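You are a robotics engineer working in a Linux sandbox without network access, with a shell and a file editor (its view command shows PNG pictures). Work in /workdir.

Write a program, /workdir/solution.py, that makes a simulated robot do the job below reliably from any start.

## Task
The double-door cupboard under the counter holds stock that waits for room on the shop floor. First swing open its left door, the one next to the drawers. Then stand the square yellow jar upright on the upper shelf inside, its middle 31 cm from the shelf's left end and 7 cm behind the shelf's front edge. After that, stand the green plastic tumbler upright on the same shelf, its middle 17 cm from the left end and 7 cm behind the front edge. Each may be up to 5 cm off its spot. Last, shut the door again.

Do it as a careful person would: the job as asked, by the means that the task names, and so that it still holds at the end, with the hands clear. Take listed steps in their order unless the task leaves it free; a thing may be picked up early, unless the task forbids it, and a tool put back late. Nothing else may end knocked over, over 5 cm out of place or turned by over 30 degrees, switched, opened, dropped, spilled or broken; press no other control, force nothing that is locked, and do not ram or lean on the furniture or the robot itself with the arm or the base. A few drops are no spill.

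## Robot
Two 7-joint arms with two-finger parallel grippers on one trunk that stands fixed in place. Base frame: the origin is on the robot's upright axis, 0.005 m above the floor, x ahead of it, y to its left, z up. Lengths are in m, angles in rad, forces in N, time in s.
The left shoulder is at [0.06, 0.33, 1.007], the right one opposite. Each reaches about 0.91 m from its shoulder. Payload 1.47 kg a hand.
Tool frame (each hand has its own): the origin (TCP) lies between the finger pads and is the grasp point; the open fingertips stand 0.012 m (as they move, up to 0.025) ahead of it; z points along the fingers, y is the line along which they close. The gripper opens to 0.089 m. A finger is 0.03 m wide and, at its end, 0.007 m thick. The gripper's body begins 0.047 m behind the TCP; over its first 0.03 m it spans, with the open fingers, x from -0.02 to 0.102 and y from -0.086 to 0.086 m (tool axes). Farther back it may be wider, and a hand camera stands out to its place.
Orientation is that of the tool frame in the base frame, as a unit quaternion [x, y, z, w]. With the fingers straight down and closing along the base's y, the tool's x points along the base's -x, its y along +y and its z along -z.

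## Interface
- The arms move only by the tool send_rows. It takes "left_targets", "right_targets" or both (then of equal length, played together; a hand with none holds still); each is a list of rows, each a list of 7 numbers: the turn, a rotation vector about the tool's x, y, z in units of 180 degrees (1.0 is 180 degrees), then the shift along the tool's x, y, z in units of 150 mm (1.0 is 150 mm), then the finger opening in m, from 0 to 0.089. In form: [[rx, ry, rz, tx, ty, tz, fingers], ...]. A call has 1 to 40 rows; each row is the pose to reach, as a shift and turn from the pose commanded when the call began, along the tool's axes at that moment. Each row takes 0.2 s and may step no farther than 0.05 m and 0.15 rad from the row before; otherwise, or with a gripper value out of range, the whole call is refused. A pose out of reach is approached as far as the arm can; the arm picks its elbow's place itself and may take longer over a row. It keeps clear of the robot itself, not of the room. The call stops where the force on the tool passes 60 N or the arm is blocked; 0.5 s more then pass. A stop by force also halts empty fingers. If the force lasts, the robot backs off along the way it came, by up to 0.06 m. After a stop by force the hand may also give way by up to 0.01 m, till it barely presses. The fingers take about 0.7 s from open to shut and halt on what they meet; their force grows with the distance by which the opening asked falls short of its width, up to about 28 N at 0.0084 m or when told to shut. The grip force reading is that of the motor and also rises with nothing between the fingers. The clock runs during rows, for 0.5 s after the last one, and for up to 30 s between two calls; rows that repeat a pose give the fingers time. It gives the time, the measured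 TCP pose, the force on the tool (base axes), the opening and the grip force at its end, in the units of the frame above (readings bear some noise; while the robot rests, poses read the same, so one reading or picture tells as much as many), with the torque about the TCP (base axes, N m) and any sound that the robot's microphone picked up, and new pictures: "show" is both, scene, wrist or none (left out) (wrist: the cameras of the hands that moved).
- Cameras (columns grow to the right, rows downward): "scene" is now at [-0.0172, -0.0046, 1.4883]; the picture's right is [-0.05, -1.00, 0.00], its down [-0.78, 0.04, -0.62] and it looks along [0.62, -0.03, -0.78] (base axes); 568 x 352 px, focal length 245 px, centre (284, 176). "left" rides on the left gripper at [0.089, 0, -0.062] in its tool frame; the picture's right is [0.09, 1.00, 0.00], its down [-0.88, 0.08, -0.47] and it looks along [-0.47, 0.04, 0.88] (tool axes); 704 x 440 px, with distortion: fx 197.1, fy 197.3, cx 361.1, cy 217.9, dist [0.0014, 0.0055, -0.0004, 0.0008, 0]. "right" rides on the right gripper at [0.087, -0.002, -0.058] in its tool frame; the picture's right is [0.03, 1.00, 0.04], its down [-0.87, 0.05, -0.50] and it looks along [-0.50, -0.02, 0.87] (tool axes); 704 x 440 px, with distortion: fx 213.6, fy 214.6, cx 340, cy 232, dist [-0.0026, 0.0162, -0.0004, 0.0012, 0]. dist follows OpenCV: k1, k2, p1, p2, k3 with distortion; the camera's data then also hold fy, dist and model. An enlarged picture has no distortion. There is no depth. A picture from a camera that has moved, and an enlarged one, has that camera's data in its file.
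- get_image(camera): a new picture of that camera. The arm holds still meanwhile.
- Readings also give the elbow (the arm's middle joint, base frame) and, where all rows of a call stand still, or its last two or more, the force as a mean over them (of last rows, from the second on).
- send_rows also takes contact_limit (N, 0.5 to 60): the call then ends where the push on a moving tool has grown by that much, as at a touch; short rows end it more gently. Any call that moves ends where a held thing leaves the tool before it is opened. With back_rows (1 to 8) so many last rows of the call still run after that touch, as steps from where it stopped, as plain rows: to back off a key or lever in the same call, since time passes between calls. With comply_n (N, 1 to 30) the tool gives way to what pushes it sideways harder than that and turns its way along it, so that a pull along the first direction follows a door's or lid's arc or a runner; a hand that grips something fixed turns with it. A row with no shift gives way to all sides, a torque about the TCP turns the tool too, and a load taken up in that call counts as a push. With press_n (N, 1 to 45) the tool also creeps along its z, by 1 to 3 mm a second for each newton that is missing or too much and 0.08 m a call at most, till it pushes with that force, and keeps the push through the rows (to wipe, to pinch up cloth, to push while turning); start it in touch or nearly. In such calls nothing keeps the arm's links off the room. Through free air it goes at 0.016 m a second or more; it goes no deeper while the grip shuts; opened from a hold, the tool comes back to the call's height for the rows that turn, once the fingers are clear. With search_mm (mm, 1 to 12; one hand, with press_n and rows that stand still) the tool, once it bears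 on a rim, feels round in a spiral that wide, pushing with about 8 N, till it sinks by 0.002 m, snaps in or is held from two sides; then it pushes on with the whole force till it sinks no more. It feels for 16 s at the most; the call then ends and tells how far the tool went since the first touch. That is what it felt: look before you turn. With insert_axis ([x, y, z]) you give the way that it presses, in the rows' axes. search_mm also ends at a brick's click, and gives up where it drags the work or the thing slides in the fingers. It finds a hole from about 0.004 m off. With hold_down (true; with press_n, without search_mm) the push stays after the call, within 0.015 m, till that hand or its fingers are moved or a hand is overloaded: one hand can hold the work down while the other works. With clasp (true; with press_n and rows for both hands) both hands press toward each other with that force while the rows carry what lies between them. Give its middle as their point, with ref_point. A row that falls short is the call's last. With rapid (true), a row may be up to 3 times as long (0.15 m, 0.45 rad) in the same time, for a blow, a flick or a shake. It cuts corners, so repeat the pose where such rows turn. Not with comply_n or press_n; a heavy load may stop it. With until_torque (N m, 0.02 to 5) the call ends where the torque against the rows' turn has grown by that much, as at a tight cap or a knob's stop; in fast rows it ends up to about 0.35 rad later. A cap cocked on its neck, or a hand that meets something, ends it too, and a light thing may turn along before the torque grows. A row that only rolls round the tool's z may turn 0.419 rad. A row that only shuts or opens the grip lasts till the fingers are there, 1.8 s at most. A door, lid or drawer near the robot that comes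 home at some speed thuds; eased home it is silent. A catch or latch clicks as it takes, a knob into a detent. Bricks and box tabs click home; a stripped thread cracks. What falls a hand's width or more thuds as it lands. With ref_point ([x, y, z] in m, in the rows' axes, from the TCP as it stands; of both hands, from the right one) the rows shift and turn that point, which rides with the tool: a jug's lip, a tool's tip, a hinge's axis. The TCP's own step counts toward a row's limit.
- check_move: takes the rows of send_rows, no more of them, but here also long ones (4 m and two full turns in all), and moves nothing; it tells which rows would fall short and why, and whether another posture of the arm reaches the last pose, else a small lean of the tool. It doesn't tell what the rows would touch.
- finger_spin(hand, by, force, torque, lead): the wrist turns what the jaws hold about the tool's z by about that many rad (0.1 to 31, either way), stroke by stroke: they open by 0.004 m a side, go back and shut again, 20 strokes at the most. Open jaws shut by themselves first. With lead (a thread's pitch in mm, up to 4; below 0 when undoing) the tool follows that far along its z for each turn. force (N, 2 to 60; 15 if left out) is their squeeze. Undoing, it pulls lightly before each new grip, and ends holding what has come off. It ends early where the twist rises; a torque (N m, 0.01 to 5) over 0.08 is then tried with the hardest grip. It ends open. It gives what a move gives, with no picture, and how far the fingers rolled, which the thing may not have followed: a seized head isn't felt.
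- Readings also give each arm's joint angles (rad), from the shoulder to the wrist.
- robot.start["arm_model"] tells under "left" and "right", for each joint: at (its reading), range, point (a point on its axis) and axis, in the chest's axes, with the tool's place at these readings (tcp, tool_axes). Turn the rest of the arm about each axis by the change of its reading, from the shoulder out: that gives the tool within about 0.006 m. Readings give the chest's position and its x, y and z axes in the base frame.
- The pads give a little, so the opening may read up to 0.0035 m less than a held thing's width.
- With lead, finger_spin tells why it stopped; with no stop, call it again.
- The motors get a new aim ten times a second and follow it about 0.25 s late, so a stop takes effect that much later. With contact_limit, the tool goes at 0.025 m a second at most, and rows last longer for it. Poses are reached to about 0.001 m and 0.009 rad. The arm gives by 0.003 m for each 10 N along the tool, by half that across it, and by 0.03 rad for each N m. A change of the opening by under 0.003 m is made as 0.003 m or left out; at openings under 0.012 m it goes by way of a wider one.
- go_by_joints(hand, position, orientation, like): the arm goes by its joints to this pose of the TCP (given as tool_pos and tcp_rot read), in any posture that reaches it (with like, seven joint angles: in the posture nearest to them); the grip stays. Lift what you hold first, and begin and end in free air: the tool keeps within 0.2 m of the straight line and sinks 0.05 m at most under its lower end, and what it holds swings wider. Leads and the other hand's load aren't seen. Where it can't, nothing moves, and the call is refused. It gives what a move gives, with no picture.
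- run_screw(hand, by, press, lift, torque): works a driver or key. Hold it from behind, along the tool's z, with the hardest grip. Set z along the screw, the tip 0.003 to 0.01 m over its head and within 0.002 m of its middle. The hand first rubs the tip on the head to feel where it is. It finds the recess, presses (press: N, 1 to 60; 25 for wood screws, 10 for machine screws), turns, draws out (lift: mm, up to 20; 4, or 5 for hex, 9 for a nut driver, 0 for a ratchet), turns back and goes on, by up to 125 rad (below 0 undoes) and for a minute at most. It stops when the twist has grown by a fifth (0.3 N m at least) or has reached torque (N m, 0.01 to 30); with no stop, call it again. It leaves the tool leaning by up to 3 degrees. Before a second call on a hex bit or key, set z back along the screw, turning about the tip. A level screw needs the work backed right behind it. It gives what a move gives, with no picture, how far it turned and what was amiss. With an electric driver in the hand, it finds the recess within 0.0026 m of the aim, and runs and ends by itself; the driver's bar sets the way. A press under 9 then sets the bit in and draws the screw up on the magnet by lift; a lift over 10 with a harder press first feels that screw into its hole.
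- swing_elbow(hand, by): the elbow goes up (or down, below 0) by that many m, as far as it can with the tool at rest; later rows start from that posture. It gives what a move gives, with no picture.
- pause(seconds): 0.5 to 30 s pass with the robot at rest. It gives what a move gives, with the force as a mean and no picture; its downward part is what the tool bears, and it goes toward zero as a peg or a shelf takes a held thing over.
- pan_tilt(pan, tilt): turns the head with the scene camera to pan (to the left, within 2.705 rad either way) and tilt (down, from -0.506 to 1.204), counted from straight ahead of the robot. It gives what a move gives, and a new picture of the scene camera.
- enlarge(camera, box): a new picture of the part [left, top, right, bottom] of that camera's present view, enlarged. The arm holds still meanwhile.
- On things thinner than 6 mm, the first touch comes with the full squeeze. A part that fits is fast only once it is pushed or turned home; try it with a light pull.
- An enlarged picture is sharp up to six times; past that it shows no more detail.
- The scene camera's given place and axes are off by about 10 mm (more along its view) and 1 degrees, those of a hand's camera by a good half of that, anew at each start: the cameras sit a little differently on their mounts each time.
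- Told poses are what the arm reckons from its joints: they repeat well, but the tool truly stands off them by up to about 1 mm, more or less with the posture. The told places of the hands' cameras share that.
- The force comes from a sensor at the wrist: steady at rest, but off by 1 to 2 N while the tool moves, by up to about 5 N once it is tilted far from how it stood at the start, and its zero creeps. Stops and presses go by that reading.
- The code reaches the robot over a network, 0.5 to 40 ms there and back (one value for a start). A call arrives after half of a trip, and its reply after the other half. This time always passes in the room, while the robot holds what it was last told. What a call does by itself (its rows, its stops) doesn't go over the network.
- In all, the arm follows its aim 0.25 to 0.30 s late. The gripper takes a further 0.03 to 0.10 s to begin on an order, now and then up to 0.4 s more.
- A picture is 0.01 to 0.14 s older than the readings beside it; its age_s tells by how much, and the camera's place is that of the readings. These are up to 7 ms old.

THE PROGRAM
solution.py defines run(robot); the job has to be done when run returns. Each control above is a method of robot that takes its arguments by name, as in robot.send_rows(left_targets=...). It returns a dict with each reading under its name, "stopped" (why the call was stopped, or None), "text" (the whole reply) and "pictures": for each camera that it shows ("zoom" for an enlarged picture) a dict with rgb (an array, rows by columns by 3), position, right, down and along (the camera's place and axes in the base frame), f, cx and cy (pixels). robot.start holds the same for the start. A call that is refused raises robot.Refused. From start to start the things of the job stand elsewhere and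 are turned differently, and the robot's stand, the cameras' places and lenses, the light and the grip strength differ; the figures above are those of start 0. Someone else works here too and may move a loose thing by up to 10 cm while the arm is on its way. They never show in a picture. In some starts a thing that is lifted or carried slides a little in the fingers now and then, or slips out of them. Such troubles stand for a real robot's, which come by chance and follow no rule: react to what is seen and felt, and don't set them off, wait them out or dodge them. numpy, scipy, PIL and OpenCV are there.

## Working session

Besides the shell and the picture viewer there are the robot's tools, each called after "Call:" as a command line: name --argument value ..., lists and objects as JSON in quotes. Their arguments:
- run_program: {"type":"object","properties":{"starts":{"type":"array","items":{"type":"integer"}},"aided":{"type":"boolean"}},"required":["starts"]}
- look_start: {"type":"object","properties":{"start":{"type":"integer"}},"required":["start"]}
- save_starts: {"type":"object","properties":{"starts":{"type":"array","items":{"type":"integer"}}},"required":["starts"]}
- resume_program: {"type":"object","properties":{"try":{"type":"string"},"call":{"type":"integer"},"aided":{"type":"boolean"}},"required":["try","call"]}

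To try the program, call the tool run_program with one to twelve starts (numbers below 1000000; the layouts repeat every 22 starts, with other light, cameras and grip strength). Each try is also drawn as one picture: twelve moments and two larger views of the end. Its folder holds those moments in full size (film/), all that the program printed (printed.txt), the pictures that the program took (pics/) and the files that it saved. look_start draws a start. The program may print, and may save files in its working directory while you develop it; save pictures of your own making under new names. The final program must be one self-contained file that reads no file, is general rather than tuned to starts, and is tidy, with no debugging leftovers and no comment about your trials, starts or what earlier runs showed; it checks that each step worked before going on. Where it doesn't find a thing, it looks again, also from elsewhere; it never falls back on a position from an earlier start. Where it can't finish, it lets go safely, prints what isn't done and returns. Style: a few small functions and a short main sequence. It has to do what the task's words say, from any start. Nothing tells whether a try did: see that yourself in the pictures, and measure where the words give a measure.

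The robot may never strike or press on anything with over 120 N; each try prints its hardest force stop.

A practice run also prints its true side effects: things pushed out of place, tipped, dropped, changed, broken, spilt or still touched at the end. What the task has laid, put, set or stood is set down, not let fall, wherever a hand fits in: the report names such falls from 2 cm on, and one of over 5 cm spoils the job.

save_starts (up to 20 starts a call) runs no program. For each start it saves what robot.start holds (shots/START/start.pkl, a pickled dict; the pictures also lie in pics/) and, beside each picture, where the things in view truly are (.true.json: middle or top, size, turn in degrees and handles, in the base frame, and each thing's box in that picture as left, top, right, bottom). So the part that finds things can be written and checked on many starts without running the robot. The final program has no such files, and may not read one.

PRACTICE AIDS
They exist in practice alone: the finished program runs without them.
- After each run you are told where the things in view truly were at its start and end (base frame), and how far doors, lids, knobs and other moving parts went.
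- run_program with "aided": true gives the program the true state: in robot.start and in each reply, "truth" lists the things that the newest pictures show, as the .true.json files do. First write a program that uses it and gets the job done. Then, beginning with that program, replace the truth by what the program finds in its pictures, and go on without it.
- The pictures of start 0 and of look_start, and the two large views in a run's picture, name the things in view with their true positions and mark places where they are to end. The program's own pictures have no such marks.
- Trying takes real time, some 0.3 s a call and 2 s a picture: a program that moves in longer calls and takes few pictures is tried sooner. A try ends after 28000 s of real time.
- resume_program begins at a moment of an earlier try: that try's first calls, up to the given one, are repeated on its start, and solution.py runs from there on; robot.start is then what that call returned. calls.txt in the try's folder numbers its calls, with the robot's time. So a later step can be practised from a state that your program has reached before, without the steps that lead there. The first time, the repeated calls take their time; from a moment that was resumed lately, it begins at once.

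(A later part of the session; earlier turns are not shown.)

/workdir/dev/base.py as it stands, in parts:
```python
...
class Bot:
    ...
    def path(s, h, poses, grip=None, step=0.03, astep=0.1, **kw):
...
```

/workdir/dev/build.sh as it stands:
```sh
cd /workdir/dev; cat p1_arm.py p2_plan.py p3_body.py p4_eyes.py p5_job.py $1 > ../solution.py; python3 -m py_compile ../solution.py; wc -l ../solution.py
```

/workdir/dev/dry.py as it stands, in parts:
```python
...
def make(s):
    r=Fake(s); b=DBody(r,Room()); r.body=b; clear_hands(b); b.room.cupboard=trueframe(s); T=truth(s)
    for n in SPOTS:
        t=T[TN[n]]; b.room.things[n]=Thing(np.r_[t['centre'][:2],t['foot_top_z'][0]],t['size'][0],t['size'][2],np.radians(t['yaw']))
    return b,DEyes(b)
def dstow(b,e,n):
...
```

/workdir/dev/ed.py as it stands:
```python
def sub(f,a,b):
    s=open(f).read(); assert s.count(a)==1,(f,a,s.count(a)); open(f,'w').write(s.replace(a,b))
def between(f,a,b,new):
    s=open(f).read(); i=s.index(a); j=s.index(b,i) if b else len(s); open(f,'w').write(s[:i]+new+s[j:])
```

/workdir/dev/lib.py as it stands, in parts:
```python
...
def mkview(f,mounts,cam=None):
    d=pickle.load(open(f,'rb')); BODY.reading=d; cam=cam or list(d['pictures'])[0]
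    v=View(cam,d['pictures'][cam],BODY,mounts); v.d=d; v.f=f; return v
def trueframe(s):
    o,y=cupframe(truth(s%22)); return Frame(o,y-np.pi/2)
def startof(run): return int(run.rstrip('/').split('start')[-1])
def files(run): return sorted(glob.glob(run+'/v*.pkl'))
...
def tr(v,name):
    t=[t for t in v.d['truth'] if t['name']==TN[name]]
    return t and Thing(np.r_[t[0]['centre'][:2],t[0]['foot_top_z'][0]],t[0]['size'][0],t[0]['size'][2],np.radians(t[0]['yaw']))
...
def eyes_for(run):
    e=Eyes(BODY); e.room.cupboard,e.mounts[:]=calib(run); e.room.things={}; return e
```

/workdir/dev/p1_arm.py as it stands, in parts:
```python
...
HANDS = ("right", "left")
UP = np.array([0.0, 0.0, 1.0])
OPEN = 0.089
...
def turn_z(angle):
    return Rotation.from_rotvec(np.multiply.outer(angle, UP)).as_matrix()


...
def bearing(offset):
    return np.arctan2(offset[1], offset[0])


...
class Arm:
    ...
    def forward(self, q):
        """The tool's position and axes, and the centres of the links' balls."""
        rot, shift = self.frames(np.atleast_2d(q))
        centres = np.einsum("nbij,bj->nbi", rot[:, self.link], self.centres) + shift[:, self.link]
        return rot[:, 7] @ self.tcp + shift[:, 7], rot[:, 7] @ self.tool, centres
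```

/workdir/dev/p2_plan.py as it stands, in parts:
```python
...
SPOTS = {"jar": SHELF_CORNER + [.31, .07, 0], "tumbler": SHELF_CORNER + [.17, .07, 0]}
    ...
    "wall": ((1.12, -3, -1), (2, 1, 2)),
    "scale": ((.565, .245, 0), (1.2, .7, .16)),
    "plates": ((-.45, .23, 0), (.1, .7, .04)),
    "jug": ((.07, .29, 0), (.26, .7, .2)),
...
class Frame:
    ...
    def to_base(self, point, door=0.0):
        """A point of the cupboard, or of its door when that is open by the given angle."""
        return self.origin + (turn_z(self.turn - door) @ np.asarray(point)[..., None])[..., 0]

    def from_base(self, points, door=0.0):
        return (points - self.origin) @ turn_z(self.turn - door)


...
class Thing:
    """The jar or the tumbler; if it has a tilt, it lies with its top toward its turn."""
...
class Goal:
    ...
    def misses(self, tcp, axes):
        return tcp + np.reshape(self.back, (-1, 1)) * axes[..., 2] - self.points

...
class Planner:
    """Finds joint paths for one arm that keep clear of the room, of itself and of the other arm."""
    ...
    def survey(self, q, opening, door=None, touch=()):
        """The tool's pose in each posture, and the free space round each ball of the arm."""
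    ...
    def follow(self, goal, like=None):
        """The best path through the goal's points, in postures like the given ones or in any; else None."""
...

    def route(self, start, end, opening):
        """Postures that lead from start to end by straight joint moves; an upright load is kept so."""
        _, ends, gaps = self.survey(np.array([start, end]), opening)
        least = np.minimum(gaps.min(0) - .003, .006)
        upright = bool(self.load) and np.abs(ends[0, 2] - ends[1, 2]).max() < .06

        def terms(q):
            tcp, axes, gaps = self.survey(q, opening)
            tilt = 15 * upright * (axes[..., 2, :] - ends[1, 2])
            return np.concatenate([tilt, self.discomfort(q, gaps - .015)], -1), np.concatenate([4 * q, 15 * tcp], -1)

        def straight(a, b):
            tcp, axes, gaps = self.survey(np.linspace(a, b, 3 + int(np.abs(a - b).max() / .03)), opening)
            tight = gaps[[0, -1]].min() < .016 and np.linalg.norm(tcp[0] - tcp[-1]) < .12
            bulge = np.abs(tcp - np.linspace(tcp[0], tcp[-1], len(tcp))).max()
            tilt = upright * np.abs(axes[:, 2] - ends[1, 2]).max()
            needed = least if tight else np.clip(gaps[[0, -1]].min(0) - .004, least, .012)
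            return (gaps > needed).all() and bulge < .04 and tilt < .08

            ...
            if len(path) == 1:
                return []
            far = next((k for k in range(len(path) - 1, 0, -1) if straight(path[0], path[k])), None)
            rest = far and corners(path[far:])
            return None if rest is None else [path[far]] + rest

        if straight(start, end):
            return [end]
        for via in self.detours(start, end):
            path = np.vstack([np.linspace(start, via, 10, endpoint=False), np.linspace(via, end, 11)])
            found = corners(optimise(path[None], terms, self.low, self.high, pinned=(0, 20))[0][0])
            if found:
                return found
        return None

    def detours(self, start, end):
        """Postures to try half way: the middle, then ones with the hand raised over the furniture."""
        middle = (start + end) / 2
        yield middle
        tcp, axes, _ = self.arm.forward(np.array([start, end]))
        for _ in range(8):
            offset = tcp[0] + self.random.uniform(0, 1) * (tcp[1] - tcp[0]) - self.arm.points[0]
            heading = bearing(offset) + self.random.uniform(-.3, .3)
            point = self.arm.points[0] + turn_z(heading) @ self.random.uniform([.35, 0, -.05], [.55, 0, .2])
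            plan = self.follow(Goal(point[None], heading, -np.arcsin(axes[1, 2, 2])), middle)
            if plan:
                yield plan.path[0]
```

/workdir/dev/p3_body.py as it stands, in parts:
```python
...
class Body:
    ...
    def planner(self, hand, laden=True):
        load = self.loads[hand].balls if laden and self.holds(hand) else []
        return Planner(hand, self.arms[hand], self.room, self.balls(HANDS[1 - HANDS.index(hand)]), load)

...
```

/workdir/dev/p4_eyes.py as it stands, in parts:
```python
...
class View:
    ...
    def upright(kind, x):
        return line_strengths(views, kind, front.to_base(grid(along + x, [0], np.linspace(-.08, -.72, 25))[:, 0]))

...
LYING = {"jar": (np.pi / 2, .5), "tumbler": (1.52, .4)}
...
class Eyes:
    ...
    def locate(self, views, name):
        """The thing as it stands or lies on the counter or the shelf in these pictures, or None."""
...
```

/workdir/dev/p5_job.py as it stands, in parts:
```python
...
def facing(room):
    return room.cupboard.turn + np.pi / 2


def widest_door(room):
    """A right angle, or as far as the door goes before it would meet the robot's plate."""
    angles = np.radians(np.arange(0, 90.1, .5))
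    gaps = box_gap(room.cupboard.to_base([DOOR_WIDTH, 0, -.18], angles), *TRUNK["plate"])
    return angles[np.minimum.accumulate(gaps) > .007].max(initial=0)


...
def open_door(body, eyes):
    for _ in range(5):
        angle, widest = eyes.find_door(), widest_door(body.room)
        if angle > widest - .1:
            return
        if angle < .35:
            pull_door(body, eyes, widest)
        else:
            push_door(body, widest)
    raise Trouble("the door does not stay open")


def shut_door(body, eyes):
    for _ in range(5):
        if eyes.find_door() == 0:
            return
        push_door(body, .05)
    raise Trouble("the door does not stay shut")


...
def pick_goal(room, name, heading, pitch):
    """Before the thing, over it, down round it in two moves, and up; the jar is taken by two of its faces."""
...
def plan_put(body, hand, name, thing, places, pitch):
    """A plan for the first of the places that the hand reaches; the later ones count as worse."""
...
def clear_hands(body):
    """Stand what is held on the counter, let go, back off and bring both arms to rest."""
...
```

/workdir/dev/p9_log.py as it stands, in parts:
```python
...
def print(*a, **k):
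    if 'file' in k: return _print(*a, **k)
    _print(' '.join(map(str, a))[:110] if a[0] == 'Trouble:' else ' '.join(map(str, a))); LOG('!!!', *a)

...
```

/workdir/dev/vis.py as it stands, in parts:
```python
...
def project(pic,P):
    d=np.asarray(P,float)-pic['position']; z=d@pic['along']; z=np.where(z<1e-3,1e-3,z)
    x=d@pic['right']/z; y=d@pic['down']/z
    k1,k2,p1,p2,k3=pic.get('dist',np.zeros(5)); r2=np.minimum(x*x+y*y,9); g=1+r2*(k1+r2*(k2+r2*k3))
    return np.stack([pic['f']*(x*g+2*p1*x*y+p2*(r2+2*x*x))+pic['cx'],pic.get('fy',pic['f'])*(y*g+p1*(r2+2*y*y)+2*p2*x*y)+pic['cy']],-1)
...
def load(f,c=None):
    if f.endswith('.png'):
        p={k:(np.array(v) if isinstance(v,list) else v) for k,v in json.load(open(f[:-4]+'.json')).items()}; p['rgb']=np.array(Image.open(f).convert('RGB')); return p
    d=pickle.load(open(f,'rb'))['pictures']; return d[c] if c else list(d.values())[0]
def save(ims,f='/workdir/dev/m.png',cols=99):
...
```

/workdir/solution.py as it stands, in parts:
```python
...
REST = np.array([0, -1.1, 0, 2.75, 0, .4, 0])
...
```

View /workdir/dev/m.png

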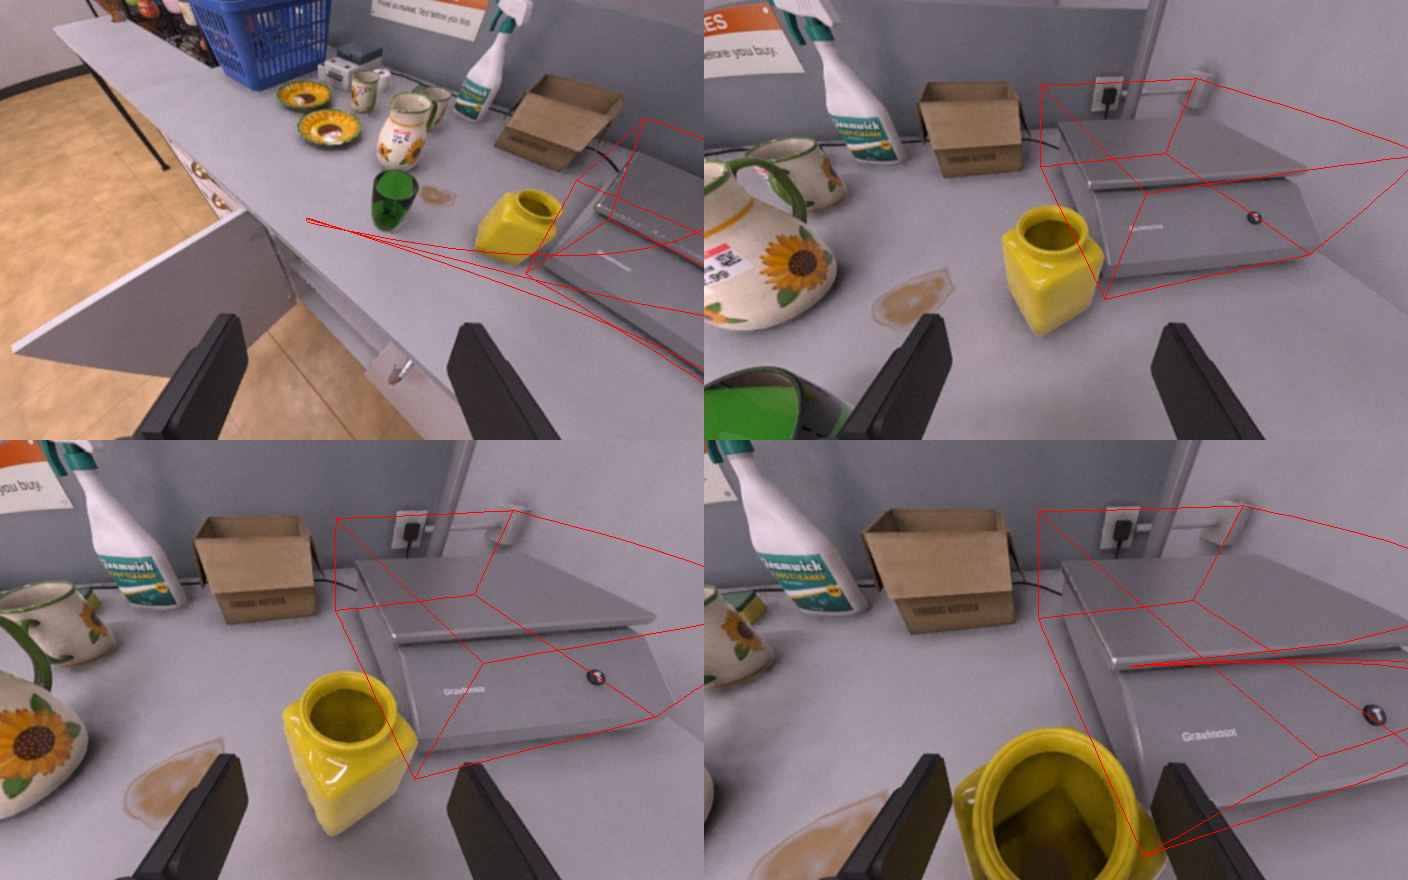

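```bash
cd /workdir/dev && python3 - <<'E'
from lib import *
from vis import *
F=trueframe(3)
ps=[load(f) for f in sorted(glob.glob('/workdir/runs/009_start3/v0[34]*right.pkl'))[:4]]
def tri(obs):
    r=least_squares(lambda x:np.concatenate([project(ps[i],F.to_base(x))-uv for i,uv in obs]),[.6,.3,.1]); print(r.x,np.abs(r.fun).max())
tri([(0,(597,205)),(1,(385,182)),(2,(394,196)),(3,(412,217))])
tri([(1,(351,119)),(2,(356,120)),(3,(358,120))])
tri([(1,(604,170)),(2,(656,176))])
tri([(1,(399,263)),(2,(417,297)),(3,(442,348))])
tri([(1,(614,236)),(2,(675,255))])
runs={}
for r in sorted(glob.glob('/workdir/runs/0[01]*_start*')):
    if int(r.split('/')[-1][:3])>=8: runs[startof(r)%22]=r
ims=[]
for s,r in sorted(runs.items()):
    F=trueframe(s); best=None
    for f in files(r):
        p=load(f); c=F.from_base(np.array(p['position']))
        uv=project(p,F.to_base([.62,.33,.1]))
        if c[2]>.2 and 30<uv[0]<p['rgb'].shape[1]-60 and 20<uv[1]<300:
            d=np.linalg.norm(c-[.5,0,.35])
            if best is None or d<best[0]: best=d,p
    if not best: continue
    p=best[1]; im=p['rgb'].copy()
    for line in ([(.58,.6,.115),(.58,.33,.115),(.9,.33,.115)],[(.58,.4,.03),(.58,.27,.03),(.9,.27,.03)]):
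        cv2.polylines(im,[np.int32(project(p,F.to_base(np.array(line))))],False,(255,0,0))
    u,v=project(p,F.to_base([.62,.33,.08])); R=.16*p['f']/np.linalg.norm(F.to_base([.62,.33,.08])-p['position'])*1.3
    im=cv2.warpAffine(im,np.array([[110/R,0,110-u*110/R],[0,110/R,90-v*110/R]]),(220,180)); cv2.putText(im,str(s),(3,14),0,.5,(0,0,255)); ims.append(im)
save(ims,cols=6)
E
```

```text
[0.573 0.357 0.103] 2.3235830500083523
[0.544 0.424 0.158] 1.8773678176082171
[0.895 0.323 0.1  ] 0.8613060627185973
[0.581 0.282 0.022] 4.49672934280602
[0.853 0.243 0.055] 2.278467821684444
```

View /workdir/dev/m.png

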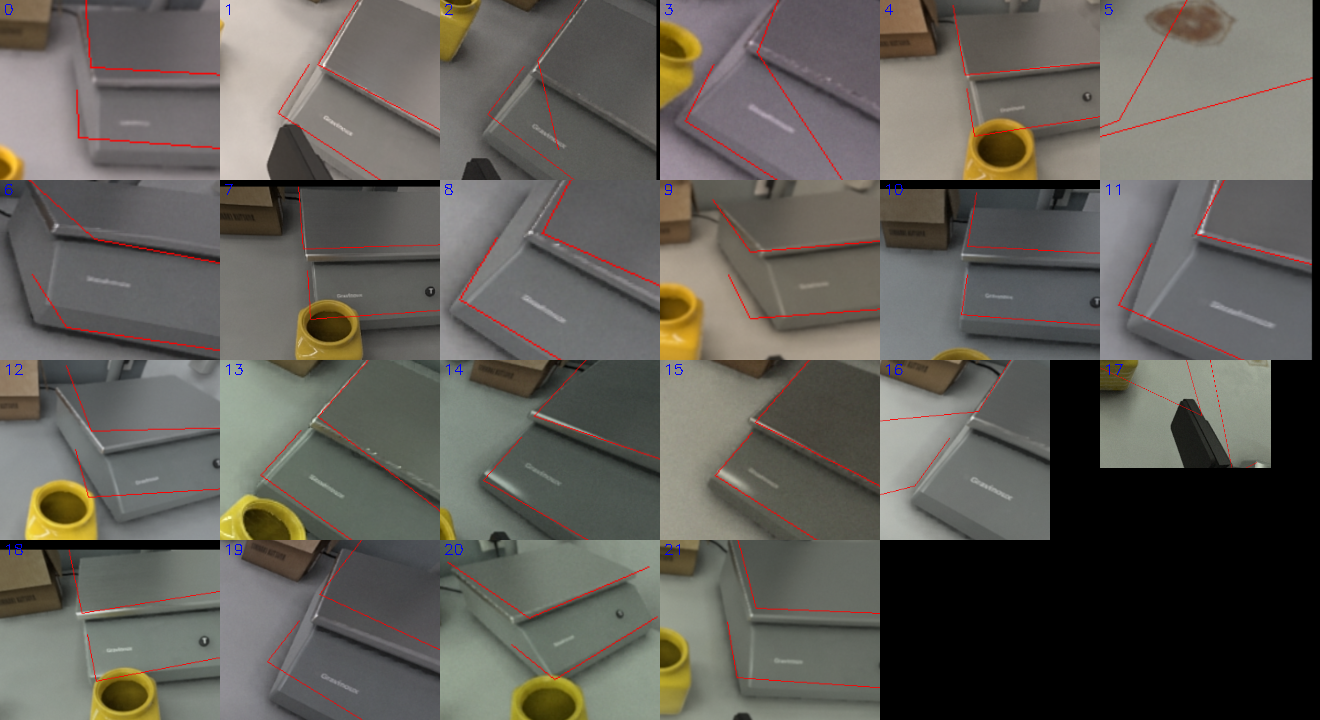

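```bash
cd /workdir/dev && python3 - <<'E'
from ed import *
f='p2_plan.py'
sub(f,'''    "scale": ((.565, .245, 0), (1.2, .7, .16)),
''','''    "scale": ((.565, .3, 0), (1.2, .7, .125)),
    "scale front": ((.565, .24, 0), (1.2, .7, .05)),
''')
between(f,'        def straight(a, b):','        for via in self.detours','''        def straight(a, b, margin):
            tcp, axes, gaps = self.survey(np.linspace(a, b, 3 + int(np.abs(a - b).max() / .02)), opening)
            bulge = np.abs(tcp - np.linspace(tcp[0], tcp[-1], len(tcp))).max()
            tilt = upright * np.abs(axes[:, 2] - ends[1, 2]).max()
            needed = np.maximum(np.minimum(gaps[[0, -1]].min(0) - .004, margin), least)
            return (gaps > needed).all() and bulge < .04 and tilt < .08

        def corners(path):
            for k in range(len(path) - 1, 0, -1):
                if straight(path[0], path[k], .015 if k > 1 else 0):
                    rest = corners(path[k:]) if k < len(path) - 1 else []
                    return None if rest is None else [path[k]] + rest
            return None

        if straight(start, end, .015):
            return [end]
''')
sub(f,"least = np.minimum(gaps.min(0) - .003, .006)","least = np.minimum(gaps.min(0) - .003, .004)")
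E
cat > t8.py <<'E'
from dry import *
R=Planner.route; D=Planner.detours
cnt=[0]; stats=[]
def det(s,a,b):
    for v in D(s,a,b): cnt[0]+=1; yield v
def route(s,a,c,o):
    cnt[0]=0; r=R(s,a,c,o)
    g=r and min(s.survey(np.linspace(u,v,40),o)[2].min() for u,v in zip([a]+r,r))
    if r is None or cnt[0]>1 or g<.008: stats.append('%s:%d/%s/%s'%(sys._getframe(2).f_code.co_name,cnt[0],r and len(r),r and '%.3f(%.3f)'%(g,s.survey(np.array([a,c]),o)[2].min())))
    return r
Planner.route,Planner.detours=route,det
for s in eval(sys.argv[1]):
    b,e=make(s); t=time.time(); out='%d'%s; stats.clear()
    try:
        open_door(b,e); clear_hands(b)
        for n in SPOTS: out+=' '+n[0]+dstow(b,e,n)
        shut_door(b,e)
    except Trouble as x: out+=' TROUBLE %s'%x
    print(out,*stats,flush=True)
E
(python3 t8.py "list(range(0,22,2))+[0,0,18,18,20]" > a.txt 2>&1 & python3 t8.py "list(range(1,22,2))+[0,0,18,21,20,3]" > b.txt 2>&1; wait); sort -n a.txt b.txt
```

```text
0 TROUBLE there is no clear way for the left arm pull_door:9/None/None
0 j r0.45(0.3+0.3) t r0.45(0.1+0.6)
0 j r0.45(0.3+0.3) t r0.45(0.1+0.6) pull_door:4/5/0.015(0.015)
0 j r0.45(0.3+0.3) t r0.45(0.1+0.6) pull_door:5/5/0.015(0.015)
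0 j r0.45(0.3+0.3) t r0.45(0.1+0.6) pull_door:6/5/0.015(0.015)
1 j r0.45(0.3+0.2) t r0.45(0.1+0.3) put_down:2/8/0.006(0.026)
2 j r0.45(0.4+0.3) t r0.45(0.1+0.3)
3 j r0.45(0.1+0.3) t r0.45(0.1+0.4)
3 j r0.45(0.1+0.3) t r0.45(0.1+0.5)
4 j r0.45(0.3+0.3) t r0.45(0.1+0.4)
5 j r0.45(0.3+0.3) t r0.45(0.1+0.5)
6 j r0.45(0.3+0.6) t r0.30(0.3+1.3) put_down:2/7/0.020(0.027)
7 j r0.62(0.3+1.1) t l0.45(0.1+0.4) put_down:1/4/0.006(0.010)
8 j r0.45(0.2+0.3) t r0.45(0.1+0.3)
9 j r0.45(0.3+0.5) t l0.30(0.1+1.2)
10 j r0.45(0.2+1.1) t l0.45(0.1+1.1)
11 j r0.45(0.3+0.3) t r0.45(0.1+0.3)
12 j r0.45(0.2+0.3) t r0.45(0.1+0.3)
13 j r0.45(0.3+0.3) t r0.45(0.2+0.7)
14 j r0.45(0.2+0.5) t l0.45(0.1+0.6) pull_door:6/4/0.010(0.014)
15 j r0.45(0.2+0.5) t r0.45(0.1+0.7)
16 j r0.45(0.3+0.5) t r0.45(0.1+0.7)
17 j r0.45(0.3+0.2) t r0.45(0.1+0.6)
18 j l0.45(0.3+0.4) TROUBLE  l0.30(0.1+1.9) there is no clear way for the left arm put_down:6/None/None
18 j l0.45(0.3+0.4) t l0.45(0.1+1.4) pull_door:2/4/0.010(0.016)
18 j l0.45(0.3+0.4) t r0.62(0.1+2.0)
18 j l0.45(0.3+0.4) t r0.62(0.1+2.0) pull_door:3/4/0.005(0.015)
19 j r0.45(0.2+0.7) t r0.45(0.2+0.9)
20 j l0.45(0.3+0.3) TROUBLE  l0.30(0.2+0.9) there is no clear way for the left arm put_down:8/None/None
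20 j l0.45(0.3+0.3) t l0.45(0.2+1.4)
20 j l0.45(0.3+0.3) t l0.45(0.2+1.4)
21 j l0.45(0.4+0.5) t l0.45(0.1+0.4)
21 j l0.45(0.4+0.5) t l0.45(0.1+0.4)
```

```bash
cd /workdir/dev && python3 - <<'E'
from ed import *
f='p2_plan.py'
sub(f,"np.concatenate([4 * q, 15 * tcp], -1)","np.concatenate([10 * q, 40 * tcp], -1)")
sub(f,"np.linspace(start, via, 10, endpoint=False), np.linspace(via, end, 11)","np.linspace(start, via, 20, endpoint=False), np.linspace(via, end, 21)")
sub(f,"pinned=(0, 20)","pinned=(0, 40)")
E
time (python3 t8.py "[0,0,0,18,18,18,20,20,14,1]" > a.txt 2>&1 & python3 t8.py "[20,20,18,18,18,0,0,6,7,14]" > b.txt 2>&1; wait); sort -n a.txt b.txt
```

```text
0 j r0.45(0.3+0.3) t r0.45(0.1+0.6)
0 j r0.45(0.3+0.3) t r0.45(0.1+0.6)
0 j r0.45(0.3+0.3) t r0.45(0.1+0.6)
0 j r0.45(0.3+0.3) t r0.45(0.1+0.6)
0 j r0.45(0.3+0.3) t r0.45(0.1+0.6)
1 j r0.45(0.3+0.2) t r0.45(0.1+0.3) put_down:1/7/0.004(0.026)
6 j r0.45(0.3+0.6) t r0.45(0.3+1.2) put_down:1/6/0.006(0.027)
7 j r0.62(0.3+1.1) t l0.45(0.1+0.4)
14 j r0.45(0.2+0.5) t l0.45(0.1+0.6)
14 j r0.45(0.3+0.5) t l0.45(0.1+0.6)
18 j l0.45(0.3+0.4) TROUBLE  l0.30(0.1+1.1) there is no clear way for the left arm put_down:9/None/None
18 j l0.45(0.3+0.4) t r0.62(0.1+2.0)
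18 j l0.45(0.3+0.4) t r0.62(0.1+2.0)
18 j l0.45(0.3+0.4) t r0.62(0.1+2.0)
18 j l0.45(0.3+0.4) t r0.62(0.1+2.0)
18 j l0.45(0.4+0.4) t r0.62(0.1+2.0)
20 j l0.45(0.3+0.3) t l0.45(0.2+1.4)
20 j l0.45(0.3+0.3) t l0.45(0.2+1.4)
20 j l0.45(0.3+0.3) t l0.62(0.2+1.2)
20 j l0.45(0.4+0.3) t l0.62(0.2+1.2)
real	2m32.632s
user	4m49.096s
sys	0m11.318s
```

```bash
cd /workdir/dev && cat > t9.py <<'E'
from dry import *
s=int(sys.argv[1]); b,e=make(s); b.room.door=widest_door(b.room); th=b.room.things['jar']; b.room.things['jar']=replace(th,foot=b.room.cupboard.to_base(SPOTS['jar']),turn=facing(b.room))
th=b.room.things['tumbler']
seen=[]
for rep in range(4):
 for h in HANDS:
  for pitch in (.3,.45,.62):
    for off in ([0,0,0],[0,-.012,0],[.015,-.02,0]):
        p=plan_put(b,h,'tumbler',th,[SPOTS['tumbler']+off],pitch)
        if p and not any(np.abs(p.path-o).max()<.03 for o in seen):
            seen.append(p.path); P=b.planner(h); r=P.route(REST,p.path[0],OPEN)
            print(h,pitch,off,'%.2f'%p.cost,p.path[0],'gap %.3f'%P.survey(p.path,OPEN,None,('tumbler',))[2].min(),'head %.2f'%(bearing(P.arm.forward(p.path[0])[1][0][:,2])-facing(b.room)),r and len(r),flush=True)
E
(python3 t9.py 18 > a.txt & python3 t9.py 20 > b.txt; wait); cat a.txt; echo; cat b.txt
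```

```text
right 0.3 [0, -0.012, 0] 1.51 [ 1.66   1.519 -1.02   1.455 -1.151  0.266  2.65 ] gap 0.008 head 0.18 4
right 0.45 [0, -0.012, 0] 1.26 [ 1.1    1.111 -0.193  1.447 -1.814  0.697  2.564] gap 0.009 head 0.18 4
right 0.45 [0.015, -0.02, 0] 0.99 [ 1.626  1.4   -0.946  1.526 -0.991  0.214  2.409] gap 0.012 head 0.13 4
right 0.62 [0, -0.012, 0] 1.01 [ 1.649  1.485 -0.962  1.558  0.214  0.053  1.28 ] gap 0.008 head 0.16 4
right 0.62 [0.015, -0.02, 0] 0.86 [ 1.658  1.43  -0.953  1.604 -0.042  0.085  1.524] gap 0.010 head 0.11 4
right 0.3 [0, -0.012, 0] 1.29 [ 0.859  1.139  0.17   1.5   -2.174  1.059  2.611] gap 0.008 head 0.21 3
right 0.45 [0, -0.012, 0] 1.15 [ 1.64   1.483 -1.028  1.501 -0.82   0.124  2.297] gap 0.010 head 0.16 4
left 0.3 [0.015, -0.02, 0] 1.05 [ 0.007  0.93   0.53   2.328 -2.573  1.523  2.8  ] gap 0.008 head 0.22 3
left 0.62 [0, -0.012, 0] 1.25 [ 1.462  1.129 -0.9    2.124 -2.84   0.326 -2.21 ] gap 0.007 head 0.16 2
right 0.3 [0.015, -0.02, 0] 1.10 [ 0.786  1.134  0.28   1.554 -2.199  1.159  2.589] gap 0.012 head 0.17 3
right 0.45 [0, -0.012, 0] 1.15 [ 1.649  1.495 -1.04   1.507 -0.771  0.114  2.264] gap 0.010 head 0.16 4
right 0.3 [0.015, -0.02, 0] 1.38 [ 1.661  1.454 -0.953  1.501 -1.209  0.333  2.669] gap 0.006 head 0.14 4
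right 0.45 [0.015, -0.02, 0] 1.03 [ 1.02   1.075 -0.057  1.501 -1.857  0.812  2.553] gap 0.012 head 0.14 3
left 0.45 [0.015, -0.02, 0] 1.00 [ 0.005  0.802  0.487  2.339 -2.539  1.245  2.789] gap 0.008 head 0.19 3

left 0.3 [0, -0.012, 0] 0.61 [-0.025  1.31   0.048  2.09   0.263 -1.531  0.022] gap 0.007 head 0.20 4
left 0.3 [0.015, -0.02, 0] 0.61 [ 0.284  1.321 -0.174  2.128  0.437 -1.464  0.293] gap 0.008 head 0.21 3
left 0.45 [0, 0, 0] 1.77 [ 0.252  0.813 -0.4    2.269  2.985  1.041 -2.81 ] gap 0.007 head -0.05 3
left 0.45 [0, -0.012, 0] 0.45 [-0.223  1.201  0.209  2.195  0.175 -1.392 -0.167] gap 0.007 head 0.17 4
left 0.45 [0.015, -0.02, 0] 0.46 [-0.173  1.197  0.184  2.22   0.182 -1.412 -0.134] gap 0.009 head 0.15 4
left 0.62 [0, -0.012, 0] 0.43 [-0.4    1.091  0.365  2.278  0.191 -1.179 -0.347] gap 0.007 head 0.14 4
left 0.62 [0.015, -0.02, 0] 0.45 [-0.381  1.088  0.357  2.307  0.172 -1.2   -0.337] gap 0.008 head 0.11 4
left 0.3 [0.015, -0.02, 0] 0.60 [ 0.334  1.329 -0.214  2.133  0.462 -1.443  0.34 ] gap 0.008 head 0.22 3
left 0.62 [0, 0, 0] 1.18 [ 0.867  1.16  -0.916  2.244  2.872  0.949 -2.123] gap 0.010 head -0.07 2
left 0.62 [0, -0.012, 0] 0.44 [-0.33   1.072  0.302  2.279  0.199 -1.171 -0.275] gap 0.006 head 0.15 4
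```

```bash
cd /workdir/dev && python3 - <<'E'
from ed import *
f='p2_plan.py'
sub(f,'''    def route(self, start, end, opening):
        """Postures that lead from start to end by straight joint moves; an upright load is kept so."""''','''    def route(self, start, end, opening, choosy=True):
        """Postures that lead from start to end by straight joint moves, if possible with a load kept upright."""''')
sub(f,"least = np.minimum(gaps.min(0) - .003, .004)","least = np.minimum(gaps.min(0) - .003, .01 if choosy else .004)")
sub(f,"upright = bool(self.load) and","upright = choosy and bool(self.load) and")
sub(f,'''                return found
        return None
''','''                return found
        return self.route(start, end, opening, False) if choosy else None
''')
sub(f,"        for _ in range(8):\n            offset","        for _ in range(5):\n            offset")
sub('t8.py','def route(s,a,c,o):\n','def route(s,a,c,o,ch=True):\n    if not ch: stats.append("lax"); return R(s,a,c,o,ch)\n')
E
cat > t10.py <<'E'
from dry import *
mode=sys.argv[1]; rng=np.random.default_rng(int(sys.argv[2]))
for s in eval(sys.argv[3]):
  for n in SPOTS:
    b,e=make(s); t=time.time(); room=b.room; room.door=widest_door(room); th=room.things[n]; C=room.cupboard
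    if n=='tumbler': room.things['jar']=replace(room.things['jar'],foot=C.to_base(SPOTS['jar']),turn=facing(room))
    del room.things[n]
    while True:
        foot=th.foot+turn_z(rng.uniform(0,6.28))@[rng.uniform(.05,.1),0,0]
        if mode=='lie':
            new=Thing(foot+LYING[n][1]*th.width*UP,th.width,th.height,rng.uniform(-3.14,3.14),LYING[n][0]); new.foot[:2]-=new.axes[:2,2]*th.height/2
        else: new=replace(th,foot=foot)
        g=room.gaps(foot+.045*UP,room.door); g.pop('counter')
        if C.from_base(foot)[1]>.02 and min(g.values())>.044 and min(g[k] for k in ('scale','scale front','jug'))>.06 and g.get('tumbler',1)>.07: break
    room.things[n]=new; out='%d %s %s %s'%(s,n[0],C.from_base(foot)[:2],'%d'%np.degrees((new.turn-bearing(foot)+np.pi)%(2*np.pi)-np.pi))
    try: out+=dstow(b,e,n)
    except Trouble as x: out+=' TROUBLE %s'%x
    print(out,'%.0fs'%(time.time()-t),flush=True)
E
time (python3 t10.py lie 1 "range(0,22,2)" > a.txt 2>&1 & python3 t10.py lie 2 "range(1,22,2)" > b.txt 2>&1; wait); sort -n a.txt b.txt
```

```text
0 j [0.461 0.17 ] -3 r-0.40(0.1+3.6) 6s
0 t [0.185 0.119] 22 r-0.40(0.1+3.8) 11s
1 j [0.331 0.228] 136 r0.45(0.2+0.2) 3s
1 t [0.012 0.107] 79 l0.45(0.2+0.5) 3s
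2 j [0.351 0.425] 43 TROUBLE neither hand reaches the jar 6s
2 t [0.16  0.041] 96 r0.45(0.1+0.3) 4s
3 j [0.442 0.249] -41 r-0.40(0.3+1.1) 5s
3 t [0.371 0.175] -91 r0.45(0.2+0.4) 2s
4 j [0.568 0.125] -128 r0.45(0.2+0.3) 2s
4 t [0.248 0.197] 52 r0.10(0.2+1.5) 4s
5 j [0.471 0.103] 12 r0.45(0.6+0.3) 3s
5 t [0.157 0.06 ] 81 r0.45(0.1+0.4) 3s
6 j [0.207 0.052] 170 r0.45(0.3+0.6) 3s
6 t [0.173 0.152] 42 l-0.15(0.3+0.5) r0.45(0.1+1.2) 18s
7 j [0.566 0.151] -43 TROUBLE neither hand reaches the jar 12s
7 t [-0.002  0.042] 34 l0.45(0.1+0.4) 3s
8 j [0.486 0.309] -166 r0.62(0.8+0.2) 3s
8 t [0.037 0.13 ] -2 TROUBLE neither hand reaches the tumbler 9s
9 j [0.446 0.124] 148 r0.62(0.3+0.5) 3s
9 t [0.009 0.092] 28 l0.30(0.2+1.2) 5s
10 j [0.609 0.178] 149 TROUBLE neither hand reaches the jar 6s
10 t [0.162 0.119] 59 l0.30(0.3+2.4) 5s
11 j [0.463 0.252] 109 r0.45(0.3+0.3) 3s
11 t [0.086 0.025] -93 r0.45(0.2+0.3) 3s
12 j [0.464 0.187] -176 r0.45(0.4+0.3) 3s
12 t [0.334 0.335] 35 TROUBLE neither hand reaches the tumbler 5s
13 j [0.565 0.145] 113 r0.45(0.2+0.4) 2s
13 t [0.412 0.124] -80 r0.45(0.2+0.7) 2s
14 j [0.517 0.102] 73 r-0.40(0.1+2.5) 7s
14 t [0.166 0.12 ] -83 r0.45(0.2+0.8) 2s
15 j [0.364 0.148] 55 r-0.40(0.1+2.3) 7s
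15 t [0.18  0.184] 127 r0.45(0.2+0.8) 2s
16 j [0.453 0.079] 129 TROUBLE neither hand reaches the jar 9s
16 t [0.315 0.095] 3 r-0.15(0.1+3.2) 6s
17 j [0.425 0.058] 38 r0.45(0.1+0.2) 2s
17 t [0.124 0.032] 174 r0.45(0.4+0.3) 2s
18 j [0.521 0.167] -92 r0.45(0.2+0.6) 2s
18 t [0.393 0.252] 118 l0.45(0.3+1.4) 6s
19 j [0.636 0.075] 73 TROUBLE neither hand reaches the jar 4s
19 t [0.099 0.053] -103 r0.45(0.2+1.1) 3s
20 j [0.556 0.16 ] -41 TROUBLE neither hand reaches the jar 9s
20 t [0.365 0.36 ] -43 TROUBLE neither hand reaches the tumbler 0s
21 j [0.356 0.213] 98 TROUBLE neither hand reaches the jar 9s
21 t [0.076 0.173] 177 l0.62(0.4+0.4) 3s
real	2m12.040s
user	3m14.140s
sys	0m26.772s
```

```bash
cd /workdir/dev && time (python3 t10.py move 1 "list(range(0,22,2))*3" > a.txt 2>&1 & python3 t10.py move 2 "list(range(1,22,2))*3" > b.txt 2>&1; wait); wc -l a.txt b.txt; sort -n a.txt b.txt | grep -E "TROUBLE|\) [rl]|0\.10\(|0\.85\(|-0\.[14].\(|\([1-9]"
```

```text
  66 a.txt
  66 b.txt
 132 total
2 j [0.467 0.35 ] -85 TROUBLE neither hand reaches the jar 13s
2 j [0.477 0.413] -83 TROUBLE neither hand reaches the jar 9s
20 j [0.5  0.26] -131 TROUBLE neither hand reaches the jar 12s
20 t [0.379 0.359] -113 TROUBLE neither hand reaches the tumbler 1s
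real	4m1.483s
user	6m47.608s
sys	0m43.521s
```

```bash
cd /workdir/dev && cat > t7.py <<'E'
from dry import *
def why(P,q,opening,door=None,touch=()):
    tcp,axes,g=P.survey(q,opening,door,touch); return g.min(-1),g.argmin(-1)
import lib
O=lib.optimise
def spy(*a,**k):
    global last; last=O(*a,**k); return last
lib.optimise=spy
for s,xy in ((2,None),(2,(.467,.35)),(20,None),(20,(.5,.26))):
  b,e=make(s); b.room.door=widest_door(b.room); th=b.room.things['jar']
  if xy: th.foot=b.room.cupboard.to_base([*xy,0])
  print(s,th,b.room.cupboard.from_base(th.foot),[np.linalg.norm((th.foot-b.arms[h].points[0])[:2]) for h in HANDS])
  for pitch in (.45,.1):
   for h in HANDS:
    P=b.planner(h); be=bearing(th.foot-b.arms[h].points[0])
    for hd in be+np.array([-1,1])*np.pi/4:
        g=pick_goal(b.room,'jar',hd,pitch); last=None; p=P.follow(g)
        if last is None: continue
        q=last[0][last[1].argmin()]; print(pitch,h,round(g.heading+th.turn-be,2),p and round(p.cost,2),last[1].min().round(2),*why(P,q,OPEN,None,g.touch),np.abs(g.misses(*P.arm.forward(q)[:2])).max().round(4),q[3])
E
python3 t7.py
```

```text
2 Thing(foot=array([ 0.758, -0.498,  0.906]), width=0.083, height=0.124, turn=np.float64(-2.111848394913139), tilt=0.0) [0.422 0.374 0.001] [np.float64(0.7180303684385502), np.float64(1.083017825338069)]
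0.45 right -0.3 0.42 0.42 [0.078 0.06  0.051 0.042 0.063] [34 30 30 30 30] 0.0001 [-0.507  0.721  0.745  1.644  1.134 -0.842 -1.192]
0.45 right 1.27 None 14.76 [-0.013 -0.004 -0.003 -0.009 -0.003] [30 20 20 23 20] 0.0056 [-0.341  0.883 -0.4    1.017  1.372  1.553 -1.883]
0.1 right -0.3 0.32 0.32 [0.078 0.047 0.042 0.013 0.05 ] [34 30 30 18 30] 0.0001 [ 0.797  1.208 -1.266  2.01   0.209 -0.63   0.987]
0.1 right 1.27 None 50.86 [-0.013 -0.006 -0.01  -0.027 -0.006] [30 20 17 17 20] 0.0162 [-0.396  0.884 -0.336  1.073  1.51   1.598 -1.949]
2 Thing(foot=array([ 0.709, -0.514,  0.905]), width=0.083, height=0.124, turn=np.float64(-2.111848394913139), tilt=0.0) [0.467 0.35  0.   ] [np.float64(0.6749771679033177), np.float64(1.064886997658892)]
0.45 right -0.27 None 0.81 [ 0.066  0.038  0.019 -0.002  0.037] [34 30 30 30 30] 0.0011 [-0.537  0.524  0.639  1.936  1.039 -0.768 -0.937]
0.45 right 1.31 None 9.88 [-0.001  0.01   0.013 -0.019  0.013] [20 20 20 25 20] 0.0097 [-0.718  0.73   0.197  1.216  0.952  1.379 -1.88 ]
0.1 right -0.27 None 1.03 [ 0.065  0.021  0.003 -0.003  0.018] [34 30 30 30 30] 0.0014 [ 0.828  1.123 -1.256  2.187  0.194 -0.761  0.941]
0.1 right 1.31 None 42.86 [-0.004 -0.003 -0.005 -0.025  0.004] [20 17 17 25 17] 0.0214 [-0.375  0.795 -0.446  1.231  1.52   1.706 -2.024]
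20 Thing(foot=array([0.813, 0.112, 0.901]), width=0.087, height=0.115, turn=np.float64(-2.1642082724729685), tilt=0.0) [0.502 0.185 0.   ] [np.float64(0.872967261700002), np.float64(0.783729443111588)]
0.45 right -1.12 None 910.79 [0.033 0.029 0.036 0.031 0.052] [25 20 20 22 22] 0.0718 [0.605 1.678 1.856 0.55  2.984 1.478 1.514]
0.45 right 0.45 0.32 0.32 [0.049 0.085 0.069 0.029 0.078] [ 8 34 34 34 34] 0.0001 [-0.014  1.28   1.062  0.979 -0.481  0.263 -0.604]
0.45 left -0.31 0.31 0.31 [0.126 0.073 0.067 0.049 0.072] [ 0 35 33 17 35] 0.0001 [-0.409  0.859  0.796  1.655 -0.393 -0.181 -0.302]
0.45 left 1.26 None 204.89 [0.1   0.075 0.068 0.043 0.076] [34 34 22 30 22] 0.0471 [ 0.803  1.393 -1.196  0.55   0.016  1.282  1.482]
0.1 right -1.12 None 1925.39 [-0.009  0.047 -0.047 -0.074 -0.057] [22 20 20 23 21] 0.1362 [ 0.917  1.631 -0.999  0.55  -0.91   1.151  1.897]
0.1 right 0.45 0.47 0.47 [0.045 0.062 0.047 0.015 0.067] [ 8 17 17 17 17] 0.0001 [-0.081  1.428  1.378  1.086  0.482 -0.002 -1.835]
0.1 left -0.31 0.31 0.31 [0.1   0.073 0.063 0.011 0.07 ] [18 35 18 18 31] 0.0001 [ 0.581  1.19  -0.943  1.37  -0.439 -1.122  1.088]
0.1 left 1.26 None 123.42 [0.088 0.09  0.071 0.038 0.074] [ 2 22 22 22 22] 0.0419 [ 0.846  1.57  -1.514  0.55   0.039  1.275  1.575]
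20 Thing(foot=array([0.888, 0.12 , 0.901]), width=0.087, height=0.115, turn=np.float64(-2.1642082724729685), tilt=0.0) [0.5  0.26 0.  ] [np.float64(0.9417895692792015), np.float64(0.8538361895909466)]
0.45 left -0.34 None 0.96 [ 0.065  0.039  0.021 -0.006  0.04 ] [35 33 31 31 31] 0.0019 [-0.335  1.154  0.913  1.183 -0.651  0.081 -0.248]
0.45 left 1.23 None 1433.96 [0.103 0.086 0.079 0.04  0.089] [20 34 34 34 34] 0.0929 [ 0.367  1.538  1.773  0.55  -2.971  1.546  1.509]
0.1 left -0.34 None 1.52 [ 0.065  0.022  0.002 -0.007  0.02 ] [35 31 31 31 31] 0.0018 [ 2.711 -1.505 -1.596  1.269  0.455 -0.265 -1.943]
0.1 left 1.23 None 1615.69 [ 0.058 -0.018 -0.03  -0.035 -0.032] [22 20 20 22 20] 0.105 [ 0.396  1.548  1.052  0.55  -2.649  1.523  1.718]
```

```bash
cd /workdir/dev && python3 - <<'E'
from ed import *
f='p2_plan.py'
sub(f,'''((.565, .3, 0), (1.2, .7, .125))''','''((.578, .31, 0), (1.2, .7, .125))''')
sub(f,'''((.565, .24, 0), (1.2, .7, .05))''','''((.578, .245, 0), (1.2, .7, .05))''')
E
cat > t11.py <<'E'
from lib import *
import lib
F=lib.fit_thing; fits=[]
def ft(*a):
    r=F(*a); fits.append(r); return r
lib.fit_thing=ft
for run in sorted(glob.glob('/workdir/runs/01[12]_*'))[int(sys.argv[1])::2]:
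    e=eyes_for(run)
    for f in files(run)[:40]:
        v=mkview(f,e.mounts); who=v.d['who']
        if v.camera=='scene' or not ('pick_up' in who or who=='stow/look'): continue
        e.room.door=np.radians([t['now'] for t in v.d['truth'] if 'left d' in t['name']][0])
        for n in SPOTS:
            T=tr(v,n)
            if not T or (n=='jar' and T.foot[2]<.7 and 'pick' in who) or (who=='stow/look' and T.foot[2]>.7): continue
            e.sizes={n:(T.width,T.height)}; fits.clear(); t=time.time(); th=e.locate([v],n); d=np.linalg.norm(T.foot[:2]-v.tool[0][:2])
            qs=max([q for a,q in fits if not a.tilt],default=0); ql=max([q for a,q in fits if a.tilt],default=0)
            err=th and np.linalg.norm(th.foot-T.foot)
            if d<.014 or ql or not th or err>.004: print(run[-11:],f[-14:],who[5:],n,'d%.3f'%d,'qs%.2f ql%.2f'%(qs,ql),th and (round(err,4),th.tilt),'%.1fs'%(time.time()-t),flush=True)
E
(python3 t11.py 0 > a.txt 2>&1 & python3 t11.py 1 > b.txt 2>&1; wait); cat a.txt b.txt | sed 's/np.float64//' | sort -k3,3 -k5,5
```

```text
011_start14 v067_right.pkl look jar d0.089 qs0.97 ql0.00 ((0.004), 0.0) 0.6s
012_start18 /v081_left.pkl look jar d0.090 qs0.98 ql0.00 ((0.0044), 0.0) 0.6s
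011_start15 v102_right.pkl look tumbler d0.091 qs0.96 ql0.00 ((0.0042), 0.0) 0.2s
/012_start0 v124_right.pkl look jar d0.159 qs0.64 ql0.40 ((0.0027), 0.0) 4.2s
012_start12 v102_right.pkl look jar d0.172 qs0.75 ql0.59 ((0.0052), 0.0) 3.5s
/012_start8 v054_right.pkl pick_up/aim_again/look jar d0.042 qs0.57 ql0.51 ((0.0128), 0.0) 4.4s
011_start15 v053_right.pkl pick_up/aim_again/look tumbler d0.168 qs0.90 ql0.00 ((0.0049), 0.0) 0.3s
011_start15 v056_right.pkl pick_up/aim_again/look tumbler d0.181 qs0.00 ql0.00 None 2.4s
/012_start8 v068_right.pkl pick_up/aim_again/look tumbler d0.222 qs0.00 ql0.52 None 3.0s
012_start12 v057_right.pkl pick_up/aim_again/look tumbler d0.237 qs0.97 ql0.00 ((0.0051), 0.0) 0.3s
012_start18 /v066_left.pkl pick_up/aim_again/look tumbler d0.269 qs0.65 ql0.52 ((0.0035), 0.0) 2.7s
/012_start8 v052_right.pkl pick_up/aim_again/look tumbler d0.278 qs0.00 ql0.47 None 2.9s
011_start13 v052_right.pkl pick_up/aim_again/look tumbler d0.282 qs0.98 ql0.00 ((0.0052), 0.0) 0.2s
012_start18 /v064_left.pkl pick_up/aim_again/look tumbler d0.293 qs0.95 ql0.00 ((0.0043), 0.0) 0.3s
/012_start8 v071_right.pkl pick_up/aim_again/look tumbler d0.295 qs0.00 ql0.56 None 2.8s
/012_start1 v050_right.pkl pick_up/aim_again/look tumbler d0.311 qs0.00 ql0.00 None 2.1s
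/012_start1 v052_right.pkl pick_up/aim_again/look tumbler d0.338 qs0.00 ql0.37 None 2.3s
/012_start8 v054_right.pkl pick_up/aim_again/look tumbler d0.351 qs0.00 ql0.37 None 2.8s
011_start13 v050_right.pkl pick_up/aim_again/look tumbler d0.374 qs0.97 ql0.00 ((0.0049), 0.0) 0.2s
012_start21 /v048_left.pkl pick_up/aim_again/look tumbler d0.426 qs0.00 ql0.22 None 2.1s
012_start21 /v050_left.pkl pick_up/aim_again/look tumbler d0.426 qs0.00 ql0.30 None 2.2s
012_start17 v056_right.pkl pick_up/aim_again/look tumbler d0.472 qs0.50 ql0.53 None 2.6s
/012_start7 v051_right.pkl pick_up/aim_again/look tumbler d0.504 qs0.00 ql0.00 None 2.6s
/012_start7 v053_right.pkl pick_up/aim_again/look tumbler d0.534 qs0.00 ql0.00 None 2.6s
012_start17 v053_right.pkl pick_up/aim_again/look tumbler d0.561 qs0.00 ql0.00 None 2.4s
011_start16 v055_right.pkl pick_up/look jar d0.006 qs0.97 ql0.00 ((0.0012), 0.0) 0.7s
012_start17 v089_right.pkl pick_up/look tumbler d0.007 qs0.62 ql0.23 ((0.0005), 0.0) 2.6s
011_start13 v056_right.pkl pick_up/look jar d0.008 qs0.62 ql0.45 ((0.0018), 0.0) 4.9s
011_start15 v061_right.pkl pick_up/look jar d0.008 qs0.59 ql0.37 ((0.0026), 0.0) 4.2s
011_start16 v082_right.pkl pick_up/look tumbler d0.008 qs0.98 ql0.00 ((0.0011), 0.0) 0.2s
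012_start21 /v053_left.pkl pick_up/look jar d0.008 qs0.99 ql0.00 ((0.0023), 0.0) 0.7s
/012_start0 v112_right.pkl pick_up/look tumbler d0.009 qs0.65 ql0.23 ((0.0003), 0.0) 2.3s
/012_start1 v082_right.pkl pick_up/look tumbler d0.009 qs0.96 ql0.00 ((0.0011), 0.0) 0.2s
/012_start7 /v085_left.pkl pick_up/look tumbler d0.009 qs0.92 ql0.00 ((0.0005), 0.0) 0.3s
/012_start8 v076_right.pkl pick_up/look jar d0.009 qs0.95 ql0.00 ((0.0006), 0.0) 0.8s
011_start13 v083_right.pkl pick_up/look tumbler d0.009 qs0.66 ql0.29 ((0.002), 0.0) 2.7s
011_start14 v054_right.pkl pick_up/look jar d0.009 qs0.95 ql0.00 ((0.0009), 0.0) 1.1s
012_start12 v089_right.pkl pick_up/look tumbler d0.009 qs0.95 ql0.00 ((0.0011), 0.0) 0.3s
012_start17 v061_right.pkl pick_up/look jar d0.009 qs0.53 ql0.38 None 4.2s
012_start18 /v069_left.pkl pick_up/look jar d0.009 qs0.98 ql0.00 ((0.0023), 0.0) 0.8s
012_start18 v096_right.pkl pick_up/look tumbler d0.009 qs0.98 ql0.00 ((0.0008), 0.0) 0.2s
012_start19 v055_right.pkl pick_up/look jar d0.009 qs0.95 ql0.00 ((0.0016), 0.0) 1.0s
012_start19 v083_right.pkl pick_up/look tumbler d0.009 qs0.98 ql0.00 ((0.0013), 0.0) 0.2s
012_start20 /v080_left.pkl pick_up/look tumbler d0.009 qs0.96 ql0.00 ((0.0012), 0.0) 0.2s
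011_start14 /v082_left.pkl pick_up/look tumbler d0.010 qs0.98 ql0.00 ((0.0004), 0.0) 0.2s
012_start21 /v081_left.pkl pick_up/look tumbler d0.010 qs1.00 ql0.00 ((0.0023), 0.0) 0.3s
/012_start0 v081_right.pkl pick_up/look jar d0.011 qs0.62 ql0.44 ((0.0013), 0.0) 6.2s
/012_start1 v055_right.pkl pick_up/look jar d0.011 qs0.93 ql0.00 ((0.0012), 0.0) 0.6s
011_start15 v090_right.pkl pick_up/look tumbler d0.011 qs0.50 ql0.26 None 2.7s
/012_start7 v057_right.pkl pick_up/look jar d0.012 qs0.98 ql0.00 ((0.0005), 0.0) 0.8s
012_start12 v062_right.pkl pick_up/look jar d0.012 qs0.92 ql0.00 ((0.0014), 0.0) 0.7s
/012_start8 v104_right.pkl pick_up/look tumbler d0.013 qs0.96 ql0.00 ((0.0004), 0.0) 0.3s
012_start20 /v052_left.pkl pick_up/look jar d0.013 qs0.98 ql0.00 ((0.0011), 0.0) 0.7s
012_start20 /v052_left.pkl pick_up/look tumbler d0.181 qs0.53 ql0.43 None 2.8s
011_start15 v061_right.pkl pick_up/look tumbler d0.189 qs0.00 ql0.00 None 2.3s
012_start12 v062_right.pkl pick_up/look tumbler d0.203 qs0.42 ql0.45 None 3.0s
011_start13 v056_right.pkl pick_up/look tumbler d0.266 qs0.93 ql0.00 ((0.0062), 0.0) 0.3s
012_start18 /v069_left.pkl pick_up/look tumbler d0.266 qs0.00 ql0.00 None 2.4s
/012_start8 v076_right.pkl pick_up/look tumbler d0.307 qs0.00 ql0.35 None 2.9s
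/012_start1 v055_right.pkl pick_up/look tumbler d0.342 qs0.25 ql0.35 None 2.5s
012_start21 /v053_left.pkl pick_up/look tumbler d0.429 qs0.00 ql0.00 None 2.4s
012_start17 v061_right.pkl pick_up/look tumbler d0.457 qs0.00 ql0.00 None 2.4s
/012_start7 v057_right.pkl pick_up/look tumbler d0.540 qs0.00 ql0.00 None 2.4s
```

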